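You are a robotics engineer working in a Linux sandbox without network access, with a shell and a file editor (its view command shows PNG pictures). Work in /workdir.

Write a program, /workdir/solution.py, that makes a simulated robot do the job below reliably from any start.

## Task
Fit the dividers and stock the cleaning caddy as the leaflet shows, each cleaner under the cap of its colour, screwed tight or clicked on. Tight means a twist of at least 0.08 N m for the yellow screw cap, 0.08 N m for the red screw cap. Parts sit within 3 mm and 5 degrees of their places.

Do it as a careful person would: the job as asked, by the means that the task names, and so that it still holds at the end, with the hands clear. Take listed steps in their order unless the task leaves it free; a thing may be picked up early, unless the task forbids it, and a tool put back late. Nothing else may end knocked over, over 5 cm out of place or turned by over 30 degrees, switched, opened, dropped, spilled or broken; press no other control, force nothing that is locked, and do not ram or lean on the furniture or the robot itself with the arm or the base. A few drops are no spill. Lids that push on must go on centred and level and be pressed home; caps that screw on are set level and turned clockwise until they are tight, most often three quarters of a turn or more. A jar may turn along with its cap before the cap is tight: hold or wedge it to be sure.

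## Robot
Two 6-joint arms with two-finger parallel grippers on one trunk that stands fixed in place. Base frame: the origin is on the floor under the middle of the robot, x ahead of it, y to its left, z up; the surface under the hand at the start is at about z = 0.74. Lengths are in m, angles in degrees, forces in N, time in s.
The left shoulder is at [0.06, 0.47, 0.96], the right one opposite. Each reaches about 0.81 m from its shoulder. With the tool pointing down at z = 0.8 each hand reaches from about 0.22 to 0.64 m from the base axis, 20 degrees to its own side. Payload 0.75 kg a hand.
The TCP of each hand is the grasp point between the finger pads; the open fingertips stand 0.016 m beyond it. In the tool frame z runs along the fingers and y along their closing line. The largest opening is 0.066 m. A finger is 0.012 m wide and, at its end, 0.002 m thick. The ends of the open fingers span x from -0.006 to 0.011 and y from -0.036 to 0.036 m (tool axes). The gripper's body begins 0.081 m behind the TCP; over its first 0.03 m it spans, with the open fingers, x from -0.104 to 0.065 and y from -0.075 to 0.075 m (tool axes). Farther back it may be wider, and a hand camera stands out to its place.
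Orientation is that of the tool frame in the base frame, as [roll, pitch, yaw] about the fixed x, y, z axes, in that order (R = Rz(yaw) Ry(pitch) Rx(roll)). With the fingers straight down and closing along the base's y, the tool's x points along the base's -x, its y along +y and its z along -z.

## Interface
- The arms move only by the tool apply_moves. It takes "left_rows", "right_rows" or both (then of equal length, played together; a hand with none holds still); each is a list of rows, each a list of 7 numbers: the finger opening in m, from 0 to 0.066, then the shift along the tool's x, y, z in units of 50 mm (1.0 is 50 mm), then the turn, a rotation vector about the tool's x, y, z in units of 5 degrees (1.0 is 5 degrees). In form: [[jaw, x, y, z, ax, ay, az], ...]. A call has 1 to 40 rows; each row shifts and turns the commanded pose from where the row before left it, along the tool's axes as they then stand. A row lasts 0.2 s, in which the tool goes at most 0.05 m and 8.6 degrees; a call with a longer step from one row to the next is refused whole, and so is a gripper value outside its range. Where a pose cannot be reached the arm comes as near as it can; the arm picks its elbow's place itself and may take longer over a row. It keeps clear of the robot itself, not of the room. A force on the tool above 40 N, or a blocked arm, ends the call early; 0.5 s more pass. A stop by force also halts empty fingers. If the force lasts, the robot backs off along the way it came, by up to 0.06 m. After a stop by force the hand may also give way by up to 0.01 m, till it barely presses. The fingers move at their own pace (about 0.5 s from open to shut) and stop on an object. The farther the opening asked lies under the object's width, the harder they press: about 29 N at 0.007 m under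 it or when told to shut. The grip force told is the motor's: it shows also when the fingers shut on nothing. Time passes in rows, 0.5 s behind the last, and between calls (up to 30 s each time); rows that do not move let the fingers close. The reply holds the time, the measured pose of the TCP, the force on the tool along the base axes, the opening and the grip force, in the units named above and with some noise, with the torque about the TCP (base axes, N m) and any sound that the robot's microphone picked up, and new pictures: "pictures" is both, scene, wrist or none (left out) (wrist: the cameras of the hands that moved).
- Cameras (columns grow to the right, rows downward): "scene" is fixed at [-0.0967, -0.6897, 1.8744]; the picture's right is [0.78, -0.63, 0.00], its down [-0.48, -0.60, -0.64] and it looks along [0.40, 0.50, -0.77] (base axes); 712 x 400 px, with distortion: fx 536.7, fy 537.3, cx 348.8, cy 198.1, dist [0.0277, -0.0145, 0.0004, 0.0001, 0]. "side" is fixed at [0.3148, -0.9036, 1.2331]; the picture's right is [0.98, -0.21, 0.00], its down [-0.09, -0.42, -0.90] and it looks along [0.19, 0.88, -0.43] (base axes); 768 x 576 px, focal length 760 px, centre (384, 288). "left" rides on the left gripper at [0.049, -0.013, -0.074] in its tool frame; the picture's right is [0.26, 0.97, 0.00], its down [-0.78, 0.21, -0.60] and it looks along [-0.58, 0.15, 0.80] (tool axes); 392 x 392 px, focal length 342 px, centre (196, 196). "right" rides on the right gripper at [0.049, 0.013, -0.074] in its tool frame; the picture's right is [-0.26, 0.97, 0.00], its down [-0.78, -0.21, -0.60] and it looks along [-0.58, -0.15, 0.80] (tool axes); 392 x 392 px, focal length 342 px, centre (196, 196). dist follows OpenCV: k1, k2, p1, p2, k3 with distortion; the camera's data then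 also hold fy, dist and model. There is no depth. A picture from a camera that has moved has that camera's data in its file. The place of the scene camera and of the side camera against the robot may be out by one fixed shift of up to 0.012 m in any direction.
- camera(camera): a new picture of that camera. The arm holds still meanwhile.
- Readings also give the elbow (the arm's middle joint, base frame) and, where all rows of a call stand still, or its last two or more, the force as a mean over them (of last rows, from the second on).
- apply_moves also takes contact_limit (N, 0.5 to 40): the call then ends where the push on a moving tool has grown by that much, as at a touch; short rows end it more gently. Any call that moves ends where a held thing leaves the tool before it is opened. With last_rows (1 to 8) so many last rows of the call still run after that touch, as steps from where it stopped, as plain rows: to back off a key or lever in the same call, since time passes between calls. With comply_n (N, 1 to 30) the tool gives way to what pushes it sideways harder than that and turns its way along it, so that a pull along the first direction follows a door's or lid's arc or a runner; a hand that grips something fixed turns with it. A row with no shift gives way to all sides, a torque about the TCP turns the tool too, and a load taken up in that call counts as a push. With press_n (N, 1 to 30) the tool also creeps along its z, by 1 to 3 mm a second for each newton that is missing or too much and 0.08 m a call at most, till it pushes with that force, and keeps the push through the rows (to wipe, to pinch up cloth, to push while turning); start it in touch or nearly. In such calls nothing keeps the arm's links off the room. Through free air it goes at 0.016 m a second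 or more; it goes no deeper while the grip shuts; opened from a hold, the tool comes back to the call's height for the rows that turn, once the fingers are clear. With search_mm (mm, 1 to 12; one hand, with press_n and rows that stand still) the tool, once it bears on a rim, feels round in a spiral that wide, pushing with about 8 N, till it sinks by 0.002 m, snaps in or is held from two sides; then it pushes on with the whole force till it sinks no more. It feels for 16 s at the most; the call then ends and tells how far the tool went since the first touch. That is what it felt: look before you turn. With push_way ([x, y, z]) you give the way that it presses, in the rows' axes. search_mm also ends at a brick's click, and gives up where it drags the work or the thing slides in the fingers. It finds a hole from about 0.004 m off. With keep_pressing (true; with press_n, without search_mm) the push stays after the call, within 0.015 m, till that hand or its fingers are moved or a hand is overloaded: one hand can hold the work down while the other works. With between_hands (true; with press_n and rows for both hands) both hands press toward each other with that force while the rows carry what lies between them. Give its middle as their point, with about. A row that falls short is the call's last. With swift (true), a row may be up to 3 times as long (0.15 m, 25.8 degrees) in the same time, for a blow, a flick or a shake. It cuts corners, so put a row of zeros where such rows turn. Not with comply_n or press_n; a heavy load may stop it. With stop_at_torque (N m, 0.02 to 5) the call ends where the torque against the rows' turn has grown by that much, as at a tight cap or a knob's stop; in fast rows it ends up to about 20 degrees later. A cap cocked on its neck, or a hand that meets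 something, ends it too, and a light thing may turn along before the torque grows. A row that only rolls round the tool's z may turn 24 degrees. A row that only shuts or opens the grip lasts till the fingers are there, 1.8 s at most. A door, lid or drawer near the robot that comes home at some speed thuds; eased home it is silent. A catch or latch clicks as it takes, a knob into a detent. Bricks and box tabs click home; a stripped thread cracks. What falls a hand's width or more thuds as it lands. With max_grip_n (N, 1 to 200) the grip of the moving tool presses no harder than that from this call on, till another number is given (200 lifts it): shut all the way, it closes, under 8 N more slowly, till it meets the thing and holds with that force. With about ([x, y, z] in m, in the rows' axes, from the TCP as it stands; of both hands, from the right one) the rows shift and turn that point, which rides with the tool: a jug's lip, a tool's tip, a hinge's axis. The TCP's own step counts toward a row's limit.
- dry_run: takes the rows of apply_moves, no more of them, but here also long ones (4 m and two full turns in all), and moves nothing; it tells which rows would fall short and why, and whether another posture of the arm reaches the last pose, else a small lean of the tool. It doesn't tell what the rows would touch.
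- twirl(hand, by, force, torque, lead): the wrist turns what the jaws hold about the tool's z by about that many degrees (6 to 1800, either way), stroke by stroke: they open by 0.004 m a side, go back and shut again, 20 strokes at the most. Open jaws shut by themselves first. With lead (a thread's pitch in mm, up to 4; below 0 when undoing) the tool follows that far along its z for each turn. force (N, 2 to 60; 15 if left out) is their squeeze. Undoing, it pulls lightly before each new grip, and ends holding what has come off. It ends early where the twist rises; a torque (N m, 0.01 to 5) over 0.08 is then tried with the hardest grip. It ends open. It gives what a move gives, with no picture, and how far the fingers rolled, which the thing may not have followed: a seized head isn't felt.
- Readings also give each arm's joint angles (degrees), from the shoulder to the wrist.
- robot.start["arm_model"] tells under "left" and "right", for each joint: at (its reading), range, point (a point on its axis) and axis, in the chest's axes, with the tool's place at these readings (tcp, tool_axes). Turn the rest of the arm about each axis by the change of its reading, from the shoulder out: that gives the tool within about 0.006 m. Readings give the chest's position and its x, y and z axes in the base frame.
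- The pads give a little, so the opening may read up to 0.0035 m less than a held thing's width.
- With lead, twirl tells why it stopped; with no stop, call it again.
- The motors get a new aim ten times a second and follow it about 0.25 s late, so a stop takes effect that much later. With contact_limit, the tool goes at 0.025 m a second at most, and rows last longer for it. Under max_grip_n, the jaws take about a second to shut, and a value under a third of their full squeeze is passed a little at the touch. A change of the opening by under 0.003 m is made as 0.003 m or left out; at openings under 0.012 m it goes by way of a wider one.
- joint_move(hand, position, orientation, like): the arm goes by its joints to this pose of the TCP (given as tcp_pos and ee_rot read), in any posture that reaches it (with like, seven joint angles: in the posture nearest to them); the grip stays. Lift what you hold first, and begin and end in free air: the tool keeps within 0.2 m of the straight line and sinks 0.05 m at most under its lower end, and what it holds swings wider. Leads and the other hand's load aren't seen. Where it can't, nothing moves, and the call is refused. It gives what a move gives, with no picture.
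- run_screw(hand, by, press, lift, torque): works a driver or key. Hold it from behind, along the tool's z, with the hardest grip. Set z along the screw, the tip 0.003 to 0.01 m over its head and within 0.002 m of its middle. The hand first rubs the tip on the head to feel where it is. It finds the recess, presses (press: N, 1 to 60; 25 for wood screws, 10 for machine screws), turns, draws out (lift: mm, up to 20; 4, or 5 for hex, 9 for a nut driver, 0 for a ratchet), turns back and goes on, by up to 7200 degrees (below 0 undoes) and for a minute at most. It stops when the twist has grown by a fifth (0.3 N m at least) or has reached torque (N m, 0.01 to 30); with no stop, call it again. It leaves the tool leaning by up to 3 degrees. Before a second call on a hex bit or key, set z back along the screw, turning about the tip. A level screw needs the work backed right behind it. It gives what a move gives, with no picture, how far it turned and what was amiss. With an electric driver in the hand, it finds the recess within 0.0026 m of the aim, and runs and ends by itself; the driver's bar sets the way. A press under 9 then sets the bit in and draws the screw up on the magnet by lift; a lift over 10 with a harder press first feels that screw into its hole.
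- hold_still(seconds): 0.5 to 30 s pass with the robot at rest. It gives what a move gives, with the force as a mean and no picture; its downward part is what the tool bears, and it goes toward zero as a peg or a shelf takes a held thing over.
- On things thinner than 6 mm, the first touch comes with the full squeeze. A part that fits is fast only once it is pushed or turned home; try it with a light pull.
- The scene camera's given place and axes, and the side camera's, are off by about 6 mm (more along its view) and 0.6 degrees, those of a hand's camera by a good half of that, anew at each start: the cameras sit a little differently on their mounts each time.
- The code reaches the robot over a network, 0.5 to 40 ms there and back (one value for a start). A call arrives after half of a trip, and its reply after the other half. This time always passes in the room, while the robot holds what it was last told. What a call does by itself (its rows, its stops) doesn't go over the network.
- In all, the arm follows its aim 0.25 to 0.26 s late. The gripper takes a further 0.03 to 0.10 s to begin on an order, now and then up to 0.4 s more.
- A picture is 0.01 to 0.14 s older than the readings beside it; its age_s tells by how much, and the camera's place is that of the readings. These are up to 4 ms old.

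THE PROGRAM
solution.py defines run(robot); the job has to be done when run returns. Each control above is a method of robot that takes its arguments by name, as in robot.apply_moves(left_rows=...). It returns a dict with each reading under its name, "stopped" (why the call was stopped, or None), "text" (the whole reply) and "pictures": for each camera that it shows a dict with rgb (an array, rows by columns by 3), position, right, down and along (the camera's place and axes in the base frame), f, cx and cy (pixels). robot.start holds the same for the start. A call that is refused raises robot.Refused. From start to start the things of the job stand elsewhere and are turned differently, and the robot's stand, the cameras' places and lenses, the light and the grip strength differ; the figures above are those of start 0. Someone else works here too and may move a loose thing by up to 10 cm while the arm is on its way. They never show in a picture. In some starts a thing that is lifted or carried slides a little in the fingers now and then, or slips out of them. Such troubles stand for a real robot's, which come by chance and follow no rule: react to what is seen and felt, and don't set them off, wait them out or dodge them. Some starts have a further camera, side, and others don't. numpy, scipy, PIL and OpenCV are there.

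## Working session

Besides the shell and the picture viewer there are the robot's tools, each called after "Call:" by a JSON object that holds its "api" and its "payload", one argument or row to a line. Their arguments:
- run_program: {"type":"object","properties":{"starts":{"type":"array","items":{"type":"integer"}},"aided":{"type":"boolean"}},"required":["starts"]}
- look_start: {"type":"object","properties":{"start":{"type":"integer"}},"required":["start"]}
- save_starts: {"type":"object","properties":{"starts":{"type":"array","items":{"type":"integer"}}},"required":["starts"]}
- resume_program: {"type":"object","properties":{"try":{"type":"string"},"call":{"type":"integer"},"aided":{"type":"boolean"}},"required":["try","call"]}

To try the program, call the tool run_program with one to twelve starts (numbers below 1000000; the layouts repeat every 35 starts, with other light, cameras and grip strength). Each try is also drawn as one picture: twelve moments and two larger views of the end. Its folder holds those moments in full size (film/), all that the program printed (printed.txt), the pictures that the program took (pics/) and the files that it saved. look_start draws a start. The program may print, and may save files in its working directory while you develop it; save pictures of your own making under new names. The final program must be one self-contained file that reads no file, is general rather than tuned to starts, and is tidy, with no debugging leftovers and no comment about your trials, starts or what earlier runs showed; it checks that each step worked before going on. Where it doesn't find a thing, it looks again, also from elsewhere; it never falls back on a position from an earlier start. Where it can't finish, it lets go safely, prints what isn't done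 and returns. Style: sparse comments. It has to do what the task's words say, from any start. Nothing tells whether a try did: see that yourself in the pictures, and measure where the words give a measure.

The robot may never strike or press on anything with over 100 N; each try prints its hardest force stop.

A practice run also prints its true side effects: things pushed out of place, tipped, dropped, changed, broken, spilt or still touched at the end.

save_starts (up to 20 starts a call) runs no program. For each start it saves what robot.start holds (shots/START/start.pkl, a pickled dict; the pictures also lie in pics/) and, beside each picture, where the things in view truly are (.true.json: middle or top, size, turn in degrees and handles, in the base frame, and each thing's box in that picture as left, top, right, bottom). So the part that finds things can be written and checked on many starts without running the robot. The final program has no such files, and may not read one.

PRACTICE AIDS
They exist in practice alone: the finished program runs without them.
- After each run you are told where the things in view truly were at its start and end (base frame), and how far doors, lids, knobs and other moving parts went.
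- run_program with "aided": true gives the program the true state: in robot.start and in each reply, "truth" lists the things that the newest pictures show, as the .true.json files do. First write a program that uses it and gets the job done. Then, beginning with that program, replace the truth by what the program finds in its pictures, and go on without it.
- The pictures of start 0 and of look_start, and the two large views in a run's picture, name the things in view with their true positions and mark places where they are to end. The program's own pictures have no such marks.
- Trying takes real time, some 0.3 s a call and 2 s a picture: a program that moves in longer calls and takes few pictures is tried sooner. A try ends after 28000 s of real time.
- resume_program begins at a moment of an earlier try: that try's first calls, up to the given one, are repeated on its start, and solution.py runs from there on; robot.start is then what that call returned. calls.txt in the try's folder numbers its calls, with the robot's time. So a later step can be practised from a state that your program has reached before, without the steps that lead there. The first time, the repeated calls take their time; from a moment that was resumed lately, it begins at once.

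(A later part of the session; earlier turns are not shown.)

```bash
cd /workdir && cat src/a_geom.py src/b_things.py src/d_belief.py src/e_arm.py
```

```text
from collections import namedtuple
from functools import lru_cache
from itertools import product

import cv2
import numpy as np
from scipy.linalg import block_diag
from scipy.spatial import ConvexHull
from scipy.spatial.transform import Rotation

MM = 0.001
DEG = np.pi / 180
UP = np.array([0.0, 0.0, 1.0])
TABLE = 0.74


def rot(v):
    return cv2.Rodrigues(np.asarray(v, float))[0]


def rotvec(R):
    return Rotation.from_matrix(R).as_rotvec()


def frame(p=(0, 0, 0), R=None):
    T = np.eye(4)
    T[:3, 3] = p
    if R is not None:
        T[:3, :3] = R
    return T


def standing(x, y, z, yaw=0.0):
    return frame((x, y, z), rot(UP * yaw))


def inv(T):
    return frame(-T[:3, :3].T @ T[:3, 3], T[:3, :3].T)


def carry(T, X):
    return np.asarray(X) @ T[:3, :3].T + T[:3, 3]


def nudge(T, d):
    """Shift a pose by d[:3] and turn it about its own origin by d[3:], both in the outer frame."""
    return frame(T[:3, 3] + d[:3], rot(d[3:]) @ T[:3, :3])


def gap(A, B):
    return np.r_[B[:3, 3] - A[:3, 3], rotvec(B[:3, :3] @ A[:3, :3].T)]


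def heading(T):
    return np.arctan2(T[1, 0] - T[0, 1], T[0, 0] + T[1, 1])


def tilt(T):
    return np.arccos(np.clip(abs(T[2, 2]), 0, 1))


def wrap(a, period=2 * np.pi):
    return (a + period / 2) % period - period / 2


def norm(v):
    return float(np.linalg.norm(v))


def ramp(x, lo, hi):
    return np.clip((x - lo) / (hi - lo), 0, 1)


def spread(side, height, lean, yaw):
    """Standard deviations of a pose, from mm and degrees."""
    return np.array([side * MM, side * MM, height * MM, lean * DEG, lean * DEG, yaw * DEG])


def skew(v):
    return np.array([[0, -v[2], v[1]], [v[2], 0, -v[0]], [-v[1], v[0], 0]])


class Solid:
    """A convex piece of a thing: its corners in mm, its paint, and whether its outline is measured."""

    def __init__(self, corners, paint, traced=True):
        self.verts = np.asarray(corners, float) * MM
        self.paint, self.traced = paint, traced
        planes = ConvexHull(self.verts).equations
        self.planes = planes[np.unique(planes.round(6), axis=0, return_index=True)[1]]
        self.centre = (self.verts.min(0) + self.verts.max(0)) / 2
        self.radius = np.linalg.norm(self.verts - self.centre, axis=1).max()

    def distance(self, points):
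        return (points @ self.planes[:, :3].T + self.planes[:, 3]).max(1).min()

    def hit(self, origin, rays):
        t = np.full(len(rays), np.inf)
        to = self.centre - origin
        near = np.flatnonzero(to @ to - (rays @ to) ** 2 < self.radius ** 2)
        if len(near):
            slope = rays[near] @ self.planes[:, :3].T
            slope[slope == 0] = 1e-12
            cross = -(self.planes[:, :3] @ origin + self.planes[:, 3]) / slope
            enter = np.where(slope < 0, cross, -np.inf).max(1)
            leave = np.where(slope > 0, cross, np.inf).min(1)
            ok = (enter < leave) & (enter > 0)
            t[near[ok]] = enter[ok]
        return t


def block(xs, ys, zs):
    return [(x, y, z) for x in xs for y in ys for z in zs]


def lathe(*rings):
    a = np.arange(40) * np.pi / 20
    return np.vstack([np.c_[r * np.cos(a), r * np.sin(a), np.full(40, z)] for r, z in rings])


def rounded(half, radius, z):
    a = np.concatenate([(k + np.linspace(0, 1, 4)) * np.pi / 2 for k in range(4)])
    side = np.repeat([(1, 1), (-1, 1), (-1, -1), (1, -1)], 4, axis=0)
    return np.c_[side * (np.asarray(half) - radius) + radius * np.c_[np.cos(a), np.sin(a)], np.full(16, z)]
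def caddy_shape():
    solids = [Solid(block((-102, 102), (-67, 67), (0, 4)), "white", traced=False),
              Solid(block((-44, 44), (-69.2, -68.9), (15.5, 48.4)), "teal")]
    for s in (1, -1):
        solids += [Solid(block((-104.2, 104.2), (s * 66.3, s * 68.9), (0, 62.3)), "white"),
                   Solid(block((s * 101.6, s * 104.2), (-68.9, 68.9), (0, 62.3)), "white"),
                   Solid(block((s * 104.2, s * 116.4), (-39.4, 39.4), (58.5, 62)), "white"),
                   Solid(block((s * 96, s * 102), (-4.5, 4.5), (4, 57)), "white", traced=False)]
        solids += [Solid(block((x - 4.5, x + 4.5), (s * 60.7, s * 67), (4, 57)), "white", traced=False) for x in (-34.5, 34.5)]
    return solids


def long_shape():
    teeth = ((-100.8, -36.8), (-32.2, 32.2), (36.8, 100.8))
    return [Solid(block((-100.8, 100.8), (-1.5, 1.5), (0, 27.5)), "teal")] + [
        Solid(block(xs, (-1.5, 1.5), (26, 55.9)), "teal") for xs in teeth]


def short_shape():
    return [Solid(block((-65.4, 65.4), (-1.5, 1.5), (28.3, 55.9)), "teal")] + [
        Solid(block((s * 2.3, s * 65.4), (-1.5, 1.5), (0, 30)), "teal") for s in (1, -1)]


def rack_shape(clips):
    return [Solid(solid.verts / MM + (0, y, 0), "teal") for divider, y in clips.items() for solid in divider.solids]


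def tray_shape():
    """The rim of the tray that holds the dividers and the caps, about its middle clip."""
    return ([Solid(block((s * 117, s * 125), (-68, 230), (0, 13)), "none") for s in (1, -1)]
            + [Solid(block((-125, 125), ys, (0, 13)), "none") for ys in ((-68, -60), (222, 230))])


def bottle_shape(colour):
    body = [rounded(24.6, 2.2, 0), rounded(26.6, 4.2, 2), rounded(26.6, 4.2, 83.8), rounded(23, 1, 87.4)]
    return [Solid(np.vstack(body), colour), Solid(lathe((25, 87.4), (11.7, 101)), colour),
            Solid(lathe((11.7, 101), (11.7, 110.6)), colour), Solid(lathe((10.7, 110.6), (10.7, 110.8)), "metal")]


def can_shape(colour):
    return [Solid(lathe((24.7, 0), (24.7, 101.4), (23.7, 102.4)), colour),
            Solid(lathe((21.2, 102.4), (10.9, 115.4)), "metal"), Solid(lathe((5.2, 115.4), (5.2, 125)), "metal")]


def shaker_shape(colour):
    return [Solid(lathe((26.7, 0), (26.7, 84.1), (25.7, 85.1)), colour),
            Solid(lathe((23.3, 85.1), (23.3, 94), (22.3, 95)), "metal")]


def cap_shape(colour, radius, height):
    return [Solid(lathe((radius, 0), (radius, height - 0.6), (radius - 0.6, height)), colour)]


@lru_cache(maxsize=None)
def finger_shapes(jaw, traced):
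    y = jaw / MM / 2
    tips = [Solid(block((-1.35, 8.28), (s * y, s * (y + 2.63)), (14.9,))
                  + block((-22.7, 20.5), (s * (y + 5.8), s * (y + 28.1)), (-45,)), "dark", traced) for s in (1, -1)]
    return tips + [Solid(block((-25, 25), (s * (y + 5), s * (y + 36)), (-45, -66)), "dark", False) for s in (1, -1)]


GRIPPER = [Solid(block(*spans), "dark", False) for spans in (
    ((-25, 25), (-75, 75), (-115, -78)), ((25, 68), (-25, 25), (-102, -80)),
    ((-115, -25), (-22, 22), (-160, -100)), ((-30, 30), (-35, 35), (-230, -115)))]
ROBOT_STAND = Solid(block((-300, 190), (-700, 700), (600, 823)), "none", False)
KEEP_OUT = Solid(block((-300, 190), (-700, 700), (600, 845)), "none", False)

# the leaflet's plan, seen from the label: colour, kind, column and row, in the order of its steps
STOCK = (("yellow", "bottle", -1, 1), ("blue", "can", 0, 1), ("orange", "can", 1, 1),
         ("green", "shaker", -1, -1), ("purple", "shaker", 0, -1), ("red", "bottle", 1, -1))
CELL = (69 * MM, 34 * MM)
CADDY_FLOOR = 4 * MM
CADDY_RIM = 62 * MM
TRAY = 4 * MM
CLIPS = (-40, 0, 40)
CLEANER_SHAPES = {"bottle": bottle_shape, "can": can_shape, "shaker": shaker_shape}
CAP_SIZES = {"bottle": (17.5, 19.0), "can": (24.9, 31.8), "shaker": (27.4, 14.9)}
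# how high a cap's foot stands on its cleaner when it is laid on, and when it is fast
CAP_RESTS = {"bottle": 104 * MM, "can": 101 * MM, "shaker": 87.3 * MM}
CAP_SEATS = {"bottle": 98.3 * MM, "can": 100 * MM, "shaker": 86.3 * MM}
SLIP = np.array([4 * MM, 0.7 * MM, 6 * MM, 1.5 * DEG, 6 * DEG, 1.5 * DEG])


def lever(R, p):
    """Maps a shift, and a turn about p, both in the axes R, to a twist about the base origin."""
    return np.block([[R, skew(p) @ R], [np.zeros((3, 3)), R]])


class Belief:
    """A Kalman filter over the errors of both arms, of their cameras and of every thing's pose."""

    def __init__(self):
        self.P, self.members = np.zeros((0, 0)), []

    def enrol(self, member, sigmas):
        first = len(self.P)
        self.P = block_diag(self.P, np.diag(sigmas ** 2))
        self.members.append(member)
        return np.arange(first, len(self.P))

    def fade(self, slots, keep, sigmas):
        self.P[slots] *= keep
        self.P[:, slots] *= keep
        self.P[slots, slots] += sigmas ** 2

    def between(self, camera, node):
        """The node's pose in the camera, how the errors bear on it, and its covariance."""
        C, T = camera.where(), node.where()
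        G = np.linalg.solve(lever(C[:3, :3], T[:3, 3]), node.jacobian() - camera.jacobian())
        return inv(C) @ T, G, G @ self.P @ G.T + np.diag(spread(0.1, 0.1, 0.05, 0.05) ** 2)

    def fuse(self, G, S, fit):
        PG, H = self.P @ G.T, fit.information
        change = PG @ np.linalg.solve(S, fit.step)
        self.P -= PG @ np.linalg.solve(np.eye(6) + H @ S, H) @ PG.T
        self.P = (self.P + self.P.T) / 2
        for member in self.members:
            member.correct(change[member.slots])


class Node:
    """An estimated pose, held in the frame of the hand or thing that carries it."""

    label = (0, 0)

    def __init__(self, belief, name, solids=(), pose=None, parent=None, sigmas=np.zeros(6)):
        self.belief, self.name, self.solids, self.pose, self.parent = belief, name, solids, pose, parent
        self.slots = belief.enrol(self, sigmas)

    def where(self):
        return self.pose if self.parent is None else self.parent.where() @ self.pose

    def jacobian(self):
        J = np.zeros((6, len(self.belief.P))) if self.parent is None else self.parent.jacobian()
        axes = np.eye(3) if self.parent is None else self.parent.where()[:3, :3]
        J[:, self.slots] += lever(axes, self.where()[:3, 3])
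        return J

    def correct(self, change):
        if self.pose is not None:
            self.pose = nudge(self.pose, change)

    def loosen(self, sigmas):
        self.belief.fade(self.slots, 1, sigmas)

    def slide(self, share):
        """Allow for a held thing's slip: it shifts between the pads and swings about the line through them."""
        B = np.linalg.inv(lever(np.eye(3), self.pose[:3, 3])) * SLIP * share
        self.belief.P[np.ix_(self.slots, self.slots)] += B @ B.T

    def put(self, pose, sigmas, parent=None):
        self.pose, self.parent = pose, parent
        self.belief.fade(self.slots, 0, sigmas)

    def hand_to(self, parent):
        T, J, P = self.where(), self.jacobian(), self.belief.P
        if parent is None:
            M = np.linalg.solve(lever(np.eye(3), T[:3, 3]), J)
        else:
            M = np.linalg.solve(lever(parent.where()[:3, :3], T[:3, 3]), J - parent.jacobian())
            T = inv(parent.where()) @ T
        P[self.slots] = M @ P
        P[:, self.slots] = P @ M.T
        self.pose, self.parent = T, parent


class Thing(Node):
    def __init__(self, belief, name, kind, paint, solids):
        super().__init__(belief, name, solids)
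        self.kind, self.paint, self.seat, self.origin = kind, paint, None, None
        self.fast = self.doubted = False
        corners = np.vstack([solid.verts for solid in solids])
        self.half, self.height = corners.max(0)[:2], corners[:, 2].max()
        if kind in ("can", "shaker"):
            self.label = 0.4 * self.height, 0.27 * self.height
        self.middle = UP * self.height / 2
        self.radius = np.linalg.norm(corners - self.middle, axis=1).max()

    def rides_on(self, carrier):
        return self.parent is carrier or isinstance(self.parent, Thing) and self.parent.rides_on(carrier)

    def centre(self):
        return carry(self.where(), self.middle)

    def top(self):
        return carry(self.where(), UP * self.height)
UPPER, FORE, HAND, CROOK = 0.3, 0.3, 0.1997, 0.06
LOWEST = np.array([-170, -60, 27, -150, 14, -168]) * DEG
HIGHEST = np.array([170, 66, 150, 150, 120, 168]) * DEG
FRICTION = np.array([0.15, 0.9, 0.6, 0.2, 0.3, 0.15]) * DEG
LEVERS = np.array([0.55, 0.55, 0.4, 0.25, 0.25, 0.25])
STIFFNESS = np.array([43, 265, 227, 10.4, 37, 10.4])
ARM_ERRORS = np.r_[np.array([1.5, 1.5, 1.5, 3, 3, 3]) * DEG, spread(4, 4, 0.5, 0.5)]
WOBBLE = spread(1.35, 1.35, 0.27, 0.27)
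MOUNT_ERRORS = spread(3, 3, 0.4, 0.4)


def about(axis, angle):
    return rot(np.eye(3)[axis] * angle)


def pointing(yaw, lean=0.0, roll=0.0):
    """Tool axes, fingers down: lean swings them toward yaw, about their closing line; roll swings them leftward."""
    return about(2, yaw) @ about(0, roll) @ about(1, -lean) @ np.diag([-1.0, 1, -1])


class Arm:
    """One arm: its kinematics, the errors of its readings, and the aim that its motors hold."""

    def __init__(self, belief, name, start):
        self.belief, self.name, self.side = belief, name, 1 if name == "right" else -1
        self.shoulder = np.round(np.add(start["chest position"], start["arm_model"][name]["point"][1]), 3)
        self.errors, self.sag = np.zeros(18), np.zeros(6)
        self.slots = belief.enrol(self, np.r_[ARM_ERRORS, WOBBLE])
        self.read, self.held, self.gripped = self.reading(start), None, 0.0
        self.sense(start)
        self.aim, self.jaw = self.read, self.width
        self.mount = inv(self.read) @ camera_pose(start["pictures"][name])
        self.gains = np.ones(3, np.float32)
        self.camera = Node(belief, name + " camera", pose=self.mount, parent=self, sigmas=MOUNT_ERRORS)
        self.fingers = Node(belief, name + " fingers", pose=np.eye(4), parent=self)

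    def reading(self, reply):
        turn = Rotation.from_euler("xyz", reply[self.name + "_ee_rot"], degrees=True)
        return frame(reply[self.name + "_tcp_pos"], turn.as_matrix())

    def sense(self, reply):
        self.q = np.radians(reply[self.name + "_joint angles"])[[0, 1, 3, 4, 5, 6]]
        self.width, self.force = reply[self.name + "_grip_width"], np.array(reply[self.name + "_contact_force"])
        self.stands_at(self.reading(reply))

    def stands_at(self, read):
        keep = self.likeness(read)
        self.errors[12:] *= keep
        self.belief.fade(self.slots[12:], keep, WOBBLE * np.sqrt(1 - keep ** 2) * (1.4 if self.held else 1))
        self.belief.fade(self.slots[:6], 1, np.full(6, 0.03 * DEG) * np.sqrt(1 - keep ** 2))
        q = self.solve(read)
        self.read, self.q = read, self.q if q is None else q

    def took(self, pic):
        self.stands_at(pic.given @ inv(self.mount))

    def likeness(self, T):
        d = gap(self.read, T)
        return np.exp(-(norm(d[:3]) + 0.2 * norm(d[3:])) / 0.25)

    def chain(self, q):
        """The tool's pose, and a point and the axis of each joint."""
        s = self.side
        waist = about(2, s * q[0])
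        upper = waist @ about(1, q[1])
        fore = upper @ about(1, q[2] - np.pi / 2)
        rolled = fore @ about(0, s * q[3])
        hand = rolled @ about(1, q[4]) @ about(0, s * q[5])
        elbow = self.shoulder + upper @ (CROOK, 0, UPPER)
        wrist = elbow + FORE * fore[:, 0]
        points = np.array([self.shoulder, self.shoulder, elbow, wrist, wrist, wrist])
        axes = np.array([s * UP, waist[:, 1], waist[:, 1], s * fore[:, 0], rolled[:, 1], s * hand[:, 0]])
        return frame(wrist + HAND * hand[:, 0], hand @ about(1, np.pi / 2)), points, axes

    def solve(self, T):
        w = T[:3, 3] - HAND * T[:3, 2] - self.shoulder
        d, upper, crook = norm(w), np.hypot(CROOK, UPPER), np.arctan2(CROOK, UPPER)
        if not 0.1 < d < upper + FORE:
            return None
        waist = np.arctan2(w[1], w[0])
        shoulder = np.arccos(w[2] / d) - np.arccos((upper ** 2 + d * d - FORE ** 2) / (2 * upper * d)) - crook
        elbow = np.pi - np.arccos((upper ** 2 + FORE ** 2 - d * d) / (2 * upper * FORE)) + crook
        M = (about(2, waist) @ about(1, shoulder + elbow - np.pi / 2)).T @ T[:3, :3] @ about(1, -np.pi / 2)
        return np.array([self.side * waist, shoulder, elbow, self.side * np.arctan2(M[1, 0], -M[2, 0]),
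                         np.arccos(np.clip(M[0, 0], -1, 1)), self.side * np.arctan2(M[0, 1], M[0, 2])])

    def stand(self):
        return nudge(frame(self.shoulder), self.errors[6:12]) @ frame(-self.shoulder)

    def reached(self, q):
        return nudge(self.stand() @ self.chain(q + self.errors[:6])[0], self.errors[12:])

    def where(self):
        return self.reached(self.q)

    def joints(self, T, margin=0.0):
        """The joint readings at which the tool truly is at T, or None if that is out of range."""
        q = self.solve(inv(self.stand()) @ nudge(T, -self.errors[12:] * self.likeness(T)))
        if q is None:
            return None
        q = q - self.errors[:6]
        return q if (q > LOWEST + margin).all() and (q < HIGHEST - margin / 2).all() else None

    def jacobian(self):
        T, points, axes = self.chain(self.q + self.errors[:6])
        J = np.zeros((6, len(self.belief.P)))
        J[:, self.slots] = np.hstack([np.vstack([np.cross(points, axes).T, axes.T]),
                                      lever(np.eye(3), self.shoulder), lever(np.eye(3), T[:3, 3])])
        return J

    def correct(self, change):
        self.errors += change

    def rest(self, q):
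        """The middle of the band, about their aim, in which friction lets the joints come to rest."""
        T, points, _ = self.chain(q)
        out = np.hypot(*(points[3] - self.shoulder)[:2])
        return np.array([0, 1.15 * out, -0.27, 0, 0.17, 0]) * DEG + self.sag

    def rows(self, path):
        """Rows that lead the joints along a path; the aim runs ahead of them by their friction."""
        rows, last, self.way = [], self.q, np.zeros(6)
        for q in path:
            self.way = np.clip(self.way + (q - last) / (0.1 * DEG), -1, 1)
            aim = self.chain(np.maximum(q - self.rest(q) + self.way * FRICTION, LOWEST - 3 * DEG))[0]
            step = inv(self.aim) @ aim
            shift, turn = step[:3, 3], rotvec(step[:3, :3])
            parts = int(max(norm(shift) / 0.048, norm(turn) / (8.3 * DEG))) + 1
            for k in range(parts):
                rows.append([self.jaw, *(rot(-turn * k / parts) @ shift / parts / 0.05), *(turn / parts / (5 * DEG))])
            self.aim, last = aim, q
        return rows

    def give(self, q, point, force):
        """How far each joint's aim has to lead for a point of the tool to push with this force."""
        T, points, axes = self.chain(q)
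        return np.cross(axes, carry(T, point) - points) @ force / STIFFNESS

    def learn(self, before):
        """Follow the band's middle from where the joints came to rest after a free move."""
        aimed = self.solve(self.aim)
        if aimed is not None:
            off = wrap(self.q - aimed) - self.rest(self.q)
            moved = (self.q - before) * np.sign(self.way) > 0.15 * DEG
            beyond = off - np.clip(off, -FRICTION - 0.1 * DEG, FRICTION + 0.1 * DEG)
            change = np.where(moved, 0.3 * (off + np.sign(self.way) * FRICTION - beyond), 0) + beyond
            self.sag = np.clip(self.sag + change, -FRICTION - 0.4 * DEG, FRICTION + 0.4 * DEG)
```

```bash
cd /workdir && cat src/g_body.py src/i_handle.py
```

```text
FAST, STEADY, SLOW = 0.04, 0.025, 0.008
OPEN = 0.066


class Trouble(Exception):
    pass


def raised(T, dz):
    return frame(T[:3, 3] + UP * dz, T[:3, :3])


@lru_cache(maxsize=None)
def skin(solid, pitch=0.009):
    """Points spread over a solid's surface."""
    corners, points = solid.verts, []
    for a, b, c in corners[ConvexHull(corners).simplices]:
        n = int(max(norm(a - b), norm(b - c), norm(c - a)) / pitch) + 1
        points += [a + (b - a) * i / n + (c - a) * j / n for i in range(n + 1) for j in range(n + 1 - i)]
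    points = np.vstack([corners, points])
    return points[np.unique(np.rint(points / pitch * 1.5), axis=0, return_index=True)[1]]


@lru_cache(maxsize=None)
def hand_skin(jaw):
    return np.vstack([skin(s) for s in finger_shapes(jaw, False)] + [skin(s, 0.02) for s in GRIPPER])


class Body(Scene):
    """Moving and looking."""

    def __init__(self, robot):
        super().__init__(robot.start)
        self.robot, self.heard = robot, ""

    def call(self, control, **arguments):
        try:
            reply = getattr(self.robot, control)(**arguments)
        except self.robot.Refused as refusal:
            raise Trouble(f"{control} was refused: {refusal}")
        self.heard += str(reply.get("heard", ""))
        for arm in self.arms:
            arm.sense(reply)
        return reply

    def snap(self, arm):
        return self.robot.camera(camera=arm.name)["pictures"][arm.name]

    def shoot(self, arm):
        pic = Picture(self.snap(arm), arm.gains)
        arm.took(pic)
        return pic

    def look(self, arm, focus):
        return self.observe(arm, self.shoot(arm), self.known(), focus)

    def bones(self, arm, T):
        """Balls that cover the forearm, the hand and its load: their centres and radii."""
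        q, y = arm.joints(T, -4 * DEG), max(arm.jaw, arm.width) / MM / 2
        points = arm.chain(arm.q if q is None else q)[1]
        balls = np.array([(3, y, 0, 19), (3, -y, 0, 19), (0, y + 17, -40, 28), (0, -y - 17, -40, 28), (0, 45, -90, 42),
                          (0, -45, -90, 42), (42, 0, -90, 30), (-45, 0, -130, 40), (-90, 0, -125, 38), (0, 0, -150, 45)]) * MM
        balls = np.vstack([balls, np.insert(self.load_skin(arm, 0.03), 3, 0.008, axis=1)])
        fore = np.c_[np.linspace(points[2], points[3], 6), np.full(6, 0.05)]
        return np.vstack([np.c_[carry(T, balls[:, :3]), balls[:, 3]], fore])

    def other(self, arm):
        return self.left if arm is self.right else self.right

    def apart(self, arm, T, balls=None):
        other = self.other(arm)
        a, b = self.bones(arm, T), self.bones(other, other.where()) if balls is None else balls
        return (np.linalg.norm(a[:, None, :3] - b[:, :3], axis=2) - a[:, 3:] - b[:, 3]).min()

    def room(self, points, skip):
        """How near the points come to any thing."""
        least = min(0.04, KEEP_OUT.distance(points))
        for thing in self.known() + ([] if self.rack.pose is None else [self.tray]):
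            if thing in skip:
                continue
            near = carry(inv(thing.where()), points)
            near = near[np.linalg.norm(near - thing.middle, axis=1) < thing.radius + least]
            for solid in thing.solids if len(near) else ():
                least = min(least, solid.distance(near))
        return least

    def load_of(self, arm):
        return [thing for thing in self.known() if thing.rides_on(arm)]

    def load_skin(self, arm, pitch):
        poses = {thing: inv(arm.where()) @ thing.where() for thing in self.load_of(arm)}
        return np.vstack([np.zeros((0, 3))] + [carry(T, skin(solid, pitch)) for thing, T in poses.items() for solid in thing.solids])

    def clearance(self, arm, T):
        """Room around the hand and its load in free travel; trays are allowed for by height alone."""
        points = carry(T, np.vstack([hand_skin(round(arm.width if arm.held else arm.jaw, 3)), self.load_skin(arm, 0.015)]))
        return min(self.room(points, self.load_of(arm)), points[:, 2].min() - TABLE - 0.015)

    def route(self, arm, goals, pace):
        """A joint path through the goals, along straight lines where the joints allow; None if out of range."""
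        path, T, q = [], arm.where(), arm.q
        for goal in goals:
            end = arm.joints(goal, -3 * DEG)
            if end is None:
                return None
            rough = arm.side * (end[0] - q[0] - end[5] + q[5])
            change = goal[:3, :3] @ T[:3, :3].T
            turn = rough + wrap(heading(change) - rough)
            rest, shift = rotvec(about(2, -turn) @ change), goal[:3, 3] - T[:3, 3]
            n = int(max(norm(shift), np.hypot(turn, norm(rest)) / 3.5) / pace) + 1
            line = [arm.joints(frame(T[:3, 3] + f * shift, about(2, f * turn) @ rot(f * rest) @ T[:3, :3]), -5 * DEG)
                    for f in np.arange(1, n + 1) / n]
            if any(step is None for step in line) or np.abs(np.diff([q] + line, axis=0)).max() > 25 * DEG:
                line = list(np.linspace(q, end, int(norm((end - q) * LEVERS) / pace) + 2)[1:])
            path, T, q = path + line, goal, end
        return path

    def follow(self, paths, free=True):
        """Lead the arms along their joint paths."""
        before = {arm: arm.q for arm in paths}
        rows = {arm: arm.rows(path) for arm, path in paths.items()}
        count = max(map(len, rows.values()))
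        for first in range(0, count, 40):
            part = {arm.name + "_rows": np.array(own + [[arm.jaw] + [0] * 6] * (count - len(own)))[first:first + 40].tolist()
                    for arm, own in rows.items()}
            reply = self.call("apply_moves", **part)
            stopped = reply["stopped"] or ("out of reach" if "out of reach" in reply["text"] else None)
            if stopped:
                for arm in paths:
                    arm.aim = arm.read
                raise Trouble(f"stopped on the way: {stopped}")
        for arm in paths if free else ():
            arm.learn(before[arm])

    def move(self, arm, *goals, pace=STEADY, free=True):
        path = self.route(arm, goals, pace)
        if path is None:
            raise Trouble(f"the {arm.name} hand does not reach that far")
        self.follow({arm: path}, free)

    def settle(self, arm, goal, point=(0, 0, 0), within=MM, tries=4):
        """Come down anew until the point, given in the tool, stands at its place; the joints stop a little at random."""
        for k in range(tries):
            miss = carry(goal, point) - carry(arm.where(), point)
            if norm(miss[:2]) < within * (1 + k / 8) and abs(miss[2]) < 3.5 * MM:
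                return
            self.move(arm, self.drawn_in(arm, raised(goal, 0.007)), goal, pace=0.005)

    def drawn_in(self, arm, T):
        """The pose itself if it is in reach, else the nearest such pose toward the shoulder."""
        inward = (arm.shoulder - T[:3, 3]) * (1, 1, 0)
        for step in np.arange(0, 0.16, 0.01):
            near = frame(T[:3, 3] + step * inward / norm(inward), T[:3, :3])
            if arm.joints(near) is not None:
                return near
        return T

    def leaned(self, arm, T, pivot):
        """The pose itself if it is in reach, else the pose tipped about the pivot until it is."""
        axis = about(2, self.bearing(arm, pivot))[:, 1]
        for angle in np.arange(0, 12) * DEG:
            near = frame(pivot, rot(-angle * axis)) @ frame(-pivot) @ T
            if arm.joints(near, -DEG) is not None:
                return near
        return T

    def way_to(self, arm, goal):
        """A joint path to the goal over everything in between."""
        here, pace, best = arm.where(), STEADY if arm.held else FAST, None
        wanted = min(0.018, self.clearance(arm, here) - MM, self.clearance(arm, goal) - MM)
        for rise in (None, 0, 0.02, 0.04, 0.07, 0.1, 0.14):
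            level = max(here[2, 3], goal[2, 3]) + (rise or 0)
            vias = [self.drawn_in(arm, raised(T, level - T[2, 3])) for T in (here, goal) if level > T[2, 3] + MM]
            path = self.route(arm, ([] if rise is None else vias) + [goal], pace)
            if path:
                spare = min(self.clearance(arm, T) - (0.018 if min(norm((T - end)[:2, 3]) for end in (here, goal)) > 0.03
                                                       else wanted) for T in map(arm.reached, path))
                if spare >= 0:
                    return path
                if best is None or spare > best[0] + 2 * MM:
                    best = spare, path
        if best is None:
            raise Trouble(f"the {arm.name} hand has no way to go")
        return best[1]

    def travel(self, goals):
        """Go to the goals. Where the other arm is in the way, go round by the arm's own side, or send that one home."""
        paths = {arm: self.way_to(arm, goal) for arm, goal in goals.items()}
        for arm, goal in goals.items() if len(goals) == 1 else ():
            if self.brushes(arm, paths[arm]) and self.apart(arm, goal) > 0.02:
                detour = self.way_to(arm, self.home(arm))
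                if not self.brushes(arm, detour):
                    self.follow({arm: detour})
                    paths[arm] = self.way_to(arm, goal)
            if self.brushes(arm, paths[arm]):
                self.follow({self.other(arm): self.way_to(self.other(arm), self.home(self.other(arm)))})
        self.follow(paths)

    def brushes(self, arm, path):
        return min(self.apart(arm, arm.reached(q)) for q in path) < min(0.018, self.apart(arm, arm.where()) - MM)

    def back_off(self, arm, height):
        """Rise after a push or a stop."""
        goal = self.drawn_in(arm, raised(arm.where(), height))
        if arm.joints(goal, -3 * DEG) is None:
            goal = arm.reached(np.clip(arm.q - (0, height / LEVERS[1], 0, 0, 0, 0), LOWEST, HIGHEST))
        self.move(arm, goal, pace=0.015, free=False)
        self.take_aim(arm)

    def take_aim(self, arm):
        """Give the motors a known aim, where the arm stands."""
        arm.aim = arm.chain(arm.q - arm.rest(arm.q))[0]
        self.call("joint_move", hand=arm.name, position=arm.aim[:3, 3].tolist(),
                  orientation=Rotation.from_matrix(arm.aim[:3, :3]).as_euler("xyz", degrees=True).tolist(),
                  like=np.degrees(np.insert(arm.q, 2, 0)).tolist())

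    def jaws(self, arm, opening, **options):
        arm.jaw = float(np.clip(opening, 0, OPEN))
        return self.call("apply_moves", **{arm.name + "_rows": [[arm.jaw, 0, 0, 0, 0, 0, 0]]}, **options)

    def vantages(self, arm, target, yaw, lean, distance, swing):
        """Poses in reach whose camera has the target in the middle, each with its distance from the wish."""
        options = [(abs(turn) + abs(tip) + 90 * abs(scale - 1), turn, tip, scale) for turn, tip, scale in product(
            range(-swing, swing + 1, 15), range(-30, 41, 10), (1, 0.85, 1.15, 1.3, 1.5, 0.7))]
        for cost, turn, tip, scale in sorted(options, key=lambda option: option[0]):
            R = pointing(yaw + turn * DEG, lean + tip * DEG)
            T = frame(target - R @ carry(arm.camera.pose, UP * distance * scale), R)
            if T[2, 3] > TABLE + 0.08 and arm.joints(T, 6 * DEG) is not None:
                yield cost, T

    def first_clear(self, arm, options, works=(), passes=()):
        """The first pose that has room, clear of where the other hand works and passes, and a way past the former."""
        works, passes = ([self.bones(self.other(arm), T) for T in poses] for poses in (works, passes))
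        for _, T in options:
            way = [(frame(f * (self.home(arm) - T)[:3, 3]) @ T, balls, 0.032 - 0.03 * f) for f in (0, 0.2, 0.4) for balls in works]
            way += [(T, balls, 0.026) for balls in passes]
            if all(self.apart(arm, P, balls) > least for P, balls, least in way) and self.clearance(arm, T) > 0.03:
                return T
        raise Trouble(f"the {arm.name} camera has no place to look from")

    def vantage(self, arm, target, yaw, lean, distance):
        return self.first_clear(arm, self.vantages(arm, target, yaw, lean, distance, 60))

    @staticmethod
    def bearing(arm, point):
        return np.arctan2(*(point - arm.shoulder)[1::-1])

    def home(self, arm):
        return frame((0.3, -0.33 * arm.side, 1.0), pointing(arm.side * 25 * DEG))
PAD = np.array([1.5, 0, 6]) * MM
TIP = np.array([3.5, 0, 14.9]) * MM
SQUEEZE = {"push cap": 14}
Grip = namedtuple("Grip", "cost tool point width opening")


def gripping(cost, point, R, width, opening, pad=PAD):
    point = np.array(point, float)
    return Grip(cost, frame(point - R @ pad, R), point, width, opening)


class Handling(Search):
    """Choosing grips, and picking things up and letting them go."""

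    def __init__(self, robot):
        super().__init__(robot)
        self.failed = []

    def grips(self, arm, thing):
        """Ways to take a thing, as tool poses in the thing's frame."""
        if thing is self.caddy:
            for side, x, yaw, lean, roll in product((1, -1), (0, 12, -12), (0, 180), range(-10, 41, 10), (0, 5, -5, 10, -10)):
                yield gripping(abs(x) + abs(lean) + 5 * abs(roll), np.array([x, side * 67.7, 49]) * MM,
                               pointing(yaw * DEG, lean * DEG, roll * DEG), 3 * MM, 0.03)
        elif thing.kind == "divider":
            spots = (0, 18, 55, 70, 82) if thing is self.dividers[0] else (18, 32, 45)
            for x, side, yaw, lean, roll in product(spots, (1, -1), (0, 180), range(0, 41, 10), range(-36, 37, 3)):
                yield gripping(0.12 * x + 0.3 * lean + 2 * abs(roll), np.array([side * x, 0, 45]) * MM,
                               pointing(yaw * DEG, lean * DEG, roll * DEG), 3 * MM, 0.02)
        else:
            piece = self.cap_on(thing) or thing
            base, width = heading(thing.where()), 2 * piece.half[0]
            heights = {"bottle": (75, 80), "shaker": (76,), "can": (88,)}.get(piece.kind, (max(12, 700 * piece.height),))
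            foot = 0 if piece is thing else piece.pose[2, 3]
            yaws = base + np.arange(4) * np.pi / 2 if piece.kind == "bottle" else np.radians(np.arange(-180, 180, 15))
            leans = (0,) if thing.kind == "screw cap" else range(0, 36, 5)
            rolls = (0, 3, -3) if piece in self.cleaners else (0,)
            for height, yaw, lean, roll, slack in product(heights, yaws, leans, rolls, (18, 9)):
                turn = abs(wrap(yaw - self.bearing(arm, thing.centre()))) / DEG
                yield gripping(height - heights[0] + lean + 6 * abs(roll) + 0.2 * turn + 2 * (18 - slack),
                               UP * (foot + height * MM), pointing(yaw - base, lean * DEG, roll * DEG),
                               width, min(OPEN, width + slack * MM), PAD * UP if piece.kind == "screw cap" else PAD)

    def hand_room(self, T, jaw, thing):
        return self.room(carry(T, hand_skin(round(jaw, 3))), [thing, self.cap_on(thing)])

    def squared(self, thing, tool, point):
        """The tool's pose on the thing once the fingers have squeezed it square."""
        across = tool[:3, 1] * (1, 1, 0)
        if thing.kind in ("caddy", "divider", "bottle") and not self.cap_on(thing):
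            across = np.rint(across / np.abs(across).max() * 0.7)
        turn = np.cross(tool[:3, 1], across / norm(across))
        R = rot(turn * np.arcsin(norm(turn)) / max(norm(turn), 1e-9)) @ tool[:3, :3]
        return frame(point - R @ (carry(inv(tool), point) * (1, 0, 1)), R)

    def choose(self, arm, thing, places, lift, rise):
        """The easiest grip that has room and reach where the thing stands, and at one of its places if it has any."""
        T, options, grips = thing.where(), [], list(self.grips(arm, thing))
        for tool in self.failed:
            grips = [grip._replace(cost=grip.cost + 30 * (tool[:3, 0] @ grip.tool[:3, 0] > 0.75)) for grip in grips]
        for grip in sorted(grips, key=lambda grip: grip.cost):
            if options and grip.cost > min(option[0] for option in options):
                break
            tool = T @ grip.tool
            if arm.joints(tool, 3 * DEG) is None or arm.joints(raised(tool, lift)) is None:
                continue
            spare = self.hand_room(tool, grip.opening, thing)
            if spare > MM and not places:
                options.append((grip.cost, grip, None))
            held = self.squared(thing, grip.tool, grip.point)
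            for extra, place in places if spare > MM else ():
                tool = place @ held
                if arm.joints(tool, 4 * DEG) is not None and arm.joints(raised(tool, rise), 2 * DEG) is not None:
                    tool = raised(tool, 0.006 if thing.kind == "divider" else 0)
                    room = min(spare, self.hand_room(tool, min(OPEN, grip.width + 0.01), thing))
                    if room > MM:
                        options.append((grip.cost + extra + 4 * max(0, 7 - room / MM), grip, place))
        if not options:
            raise Trouble(f"no grip on the {thing.name} is in reach")
        return min(options, key=lambda option: option[0])[1:]

    def reach_for(self, arm, thing, grip):
        """Look at a thing from close by and bring the open fingers down around it."""
        hover = max(thing.height - grip.point[2], 0.008) + 0.03
        arm.jaw = OPEN
        self.travel({arm: self.drawn_in(arm, raised(thing.where() @ grip.tool, hover))})
        thing.loosen(spread(2, 0.2, 1.5 if thing.kind == "divider" else 0, 1))
        pic = self.shoot(arm)
        shares = self.observe(arm, pic, self.known(), [thing])
        seen = max(shares.get(thing, 0), shares.get(self.cap_on(thing), 0)) > GOOD_FIT
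        if len(self.failed) > 1:  # in poor light its paint has to do
            seen = seen or self.filled(arm.camera.where(), pic, thing, thing.where())[1] > 0.7
        self.failed.append(grip.tool)
        if not seen:
            raise Trouble(f"the {thing.name} is not where it was")
        arm.jaw = grip.opening
        tool = self.leaned(arm, thing.where() @ grip.tool, carry(thing.where(), grip.point))
        self.move(arm, self.drawn_in(arm, raised(tool, hover - 0.014)), pace=SLOW)
        self.move(arm, tool, pace=SLOW)
        if arm.where()[2, 3] > tool[2, 3] + (0.004 if arm.force[2] > 15 else 0.009):
            raise Trouble(f"the fingers do not come down around the {thing.name}")
        self.settle(arm, tool, within=2.5 * MM, tries=2)
        self.failed.pop()
        return tool

    def pick(self, arm, thing, grip, lift):
        tool = self.reach_for(arm, thing, grip)
        if thing.kind == "divider":  # tip it about its foot, or it would lever its tray along
            arm.jaw, foot = 0.009, carry(inv(tool) @ thing.where(), grip.point * (1, 1, 0.2))
            self.move(arm, tool @ frame((0, foot[1], 0)), pace=SLOW)
        self.jaws(arm, 0, max_grip_n=SQUEEZE.get((self.cap_on(thing) or thing).kind, 200))
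        if not grip.width - 5 * MM < arm.width < grip.width + 6 * MM or arm.width < MM:
            raise Trouble(f"the fingers missed the {thing.name}")
        thing.origin = thing.where()
        thing.hand_to(arm)
        thing.pose, arm.held, arm.gripped = inv(self.squared(thing, inv(thing.pose), grip.point)), thing, arm.width
        thing.loosen(spread(1.5, 1.5, 2, 1.5))
        self.move(arm, self.drawn_in(arm, raised(arm.where(), lift)), pace=0.015)

    def holding(self, arm, pose):
        """The tool's pose that puts its load at this pose."""
        return self.leaned(arm, pose @ inv(arm.held.pose), pose[:3, 3])

    def release(self, arm, parent):
        thing, arm.held = arm.held, None
        thing.hand_to(parent)
        self.jaws(arm, arm.width + 0.011)
        return thing

    def let_go(self, arm, parent, height=0.05):
        self.release(arm, parent)
        self.move(arm, self.drawn_in(arm, raised(arm.where(), height)), pace=0.015)
        self.jaws(arm, OPEN)

    def stand(self, thing, z, sigmas):
        thing.put(standing(*thing.pose[:2, 3], z, heading(thing.pose)), sigmas, thing.parent)

    def put_back(self, arm):
        thing = arm.held
        self.travel({arm: self.holding(arm, raised(thing.origin, 0.02))})
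        self.look(arm, [thing])
        self.move(arm, self.holding(arm, thing.origin), pace=0.005, free=False)
        self.let_go(arm, None)
        thing.put(thing.origin, spread(4, 1, 0.5, 4))

    def press(self, arm, point, forces, sound):
        """Push straight down with the fingertips, harder from one force to the next until the sound is heard."""
        options = []
        for turn in range(-90, 91, 30):
            R = pointing(self.bearing(arm, point) + turn * DEG)
            tool = self.leaned(arm, frame(point - R @ TIP, R), point)
            if arm.joints(tool, -DEG) is not None:
                room = min(0.015, self.hand_room(raised(tool, 0.02), 0.012, None), self.apart(arm, tool) / 2)
                options.append((room - abs(turn) * 2e-5, tool))
        if not options:
            raise Trouble(f"the {arm.name} hand does not reach that far")
        tool, arm.jaw = max(options, key=lambda option: option[0])[1], 0.012
        self.travel({arm: self.drawn_in(arm, raised(tool, 0.02))})
        self.move(arm, raised(tool, 0.005), pace=0.005)
        self.settle(arm, raised(tool, 0.005), TIP, 1.5 * MM)
        q = arm.joints(tool, -3 * DEG)
        give, reached = arm.give(q, TIP, -UP), 0
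        for force in forces:
            self.follow({arm: [q + f * give for f in [*np.linspace(reached, force, 6), force, force]]}, free=False)
            print('     pressed',force,gap(tool,arm.where())/U)  # dbg
            reached = force
            if sound in self.heard:
                break
        self.follow({arm: [q + f * give for f in np.linspace(reached, 0, 6)]
                     + [arm.joints(self.drawn_in(arm, raised(tool, dz)), -5 * DEG) for dz in (0.01, 0.02, 0.035)]}, free=False)
        self.jaws(arm, OPEN)
```

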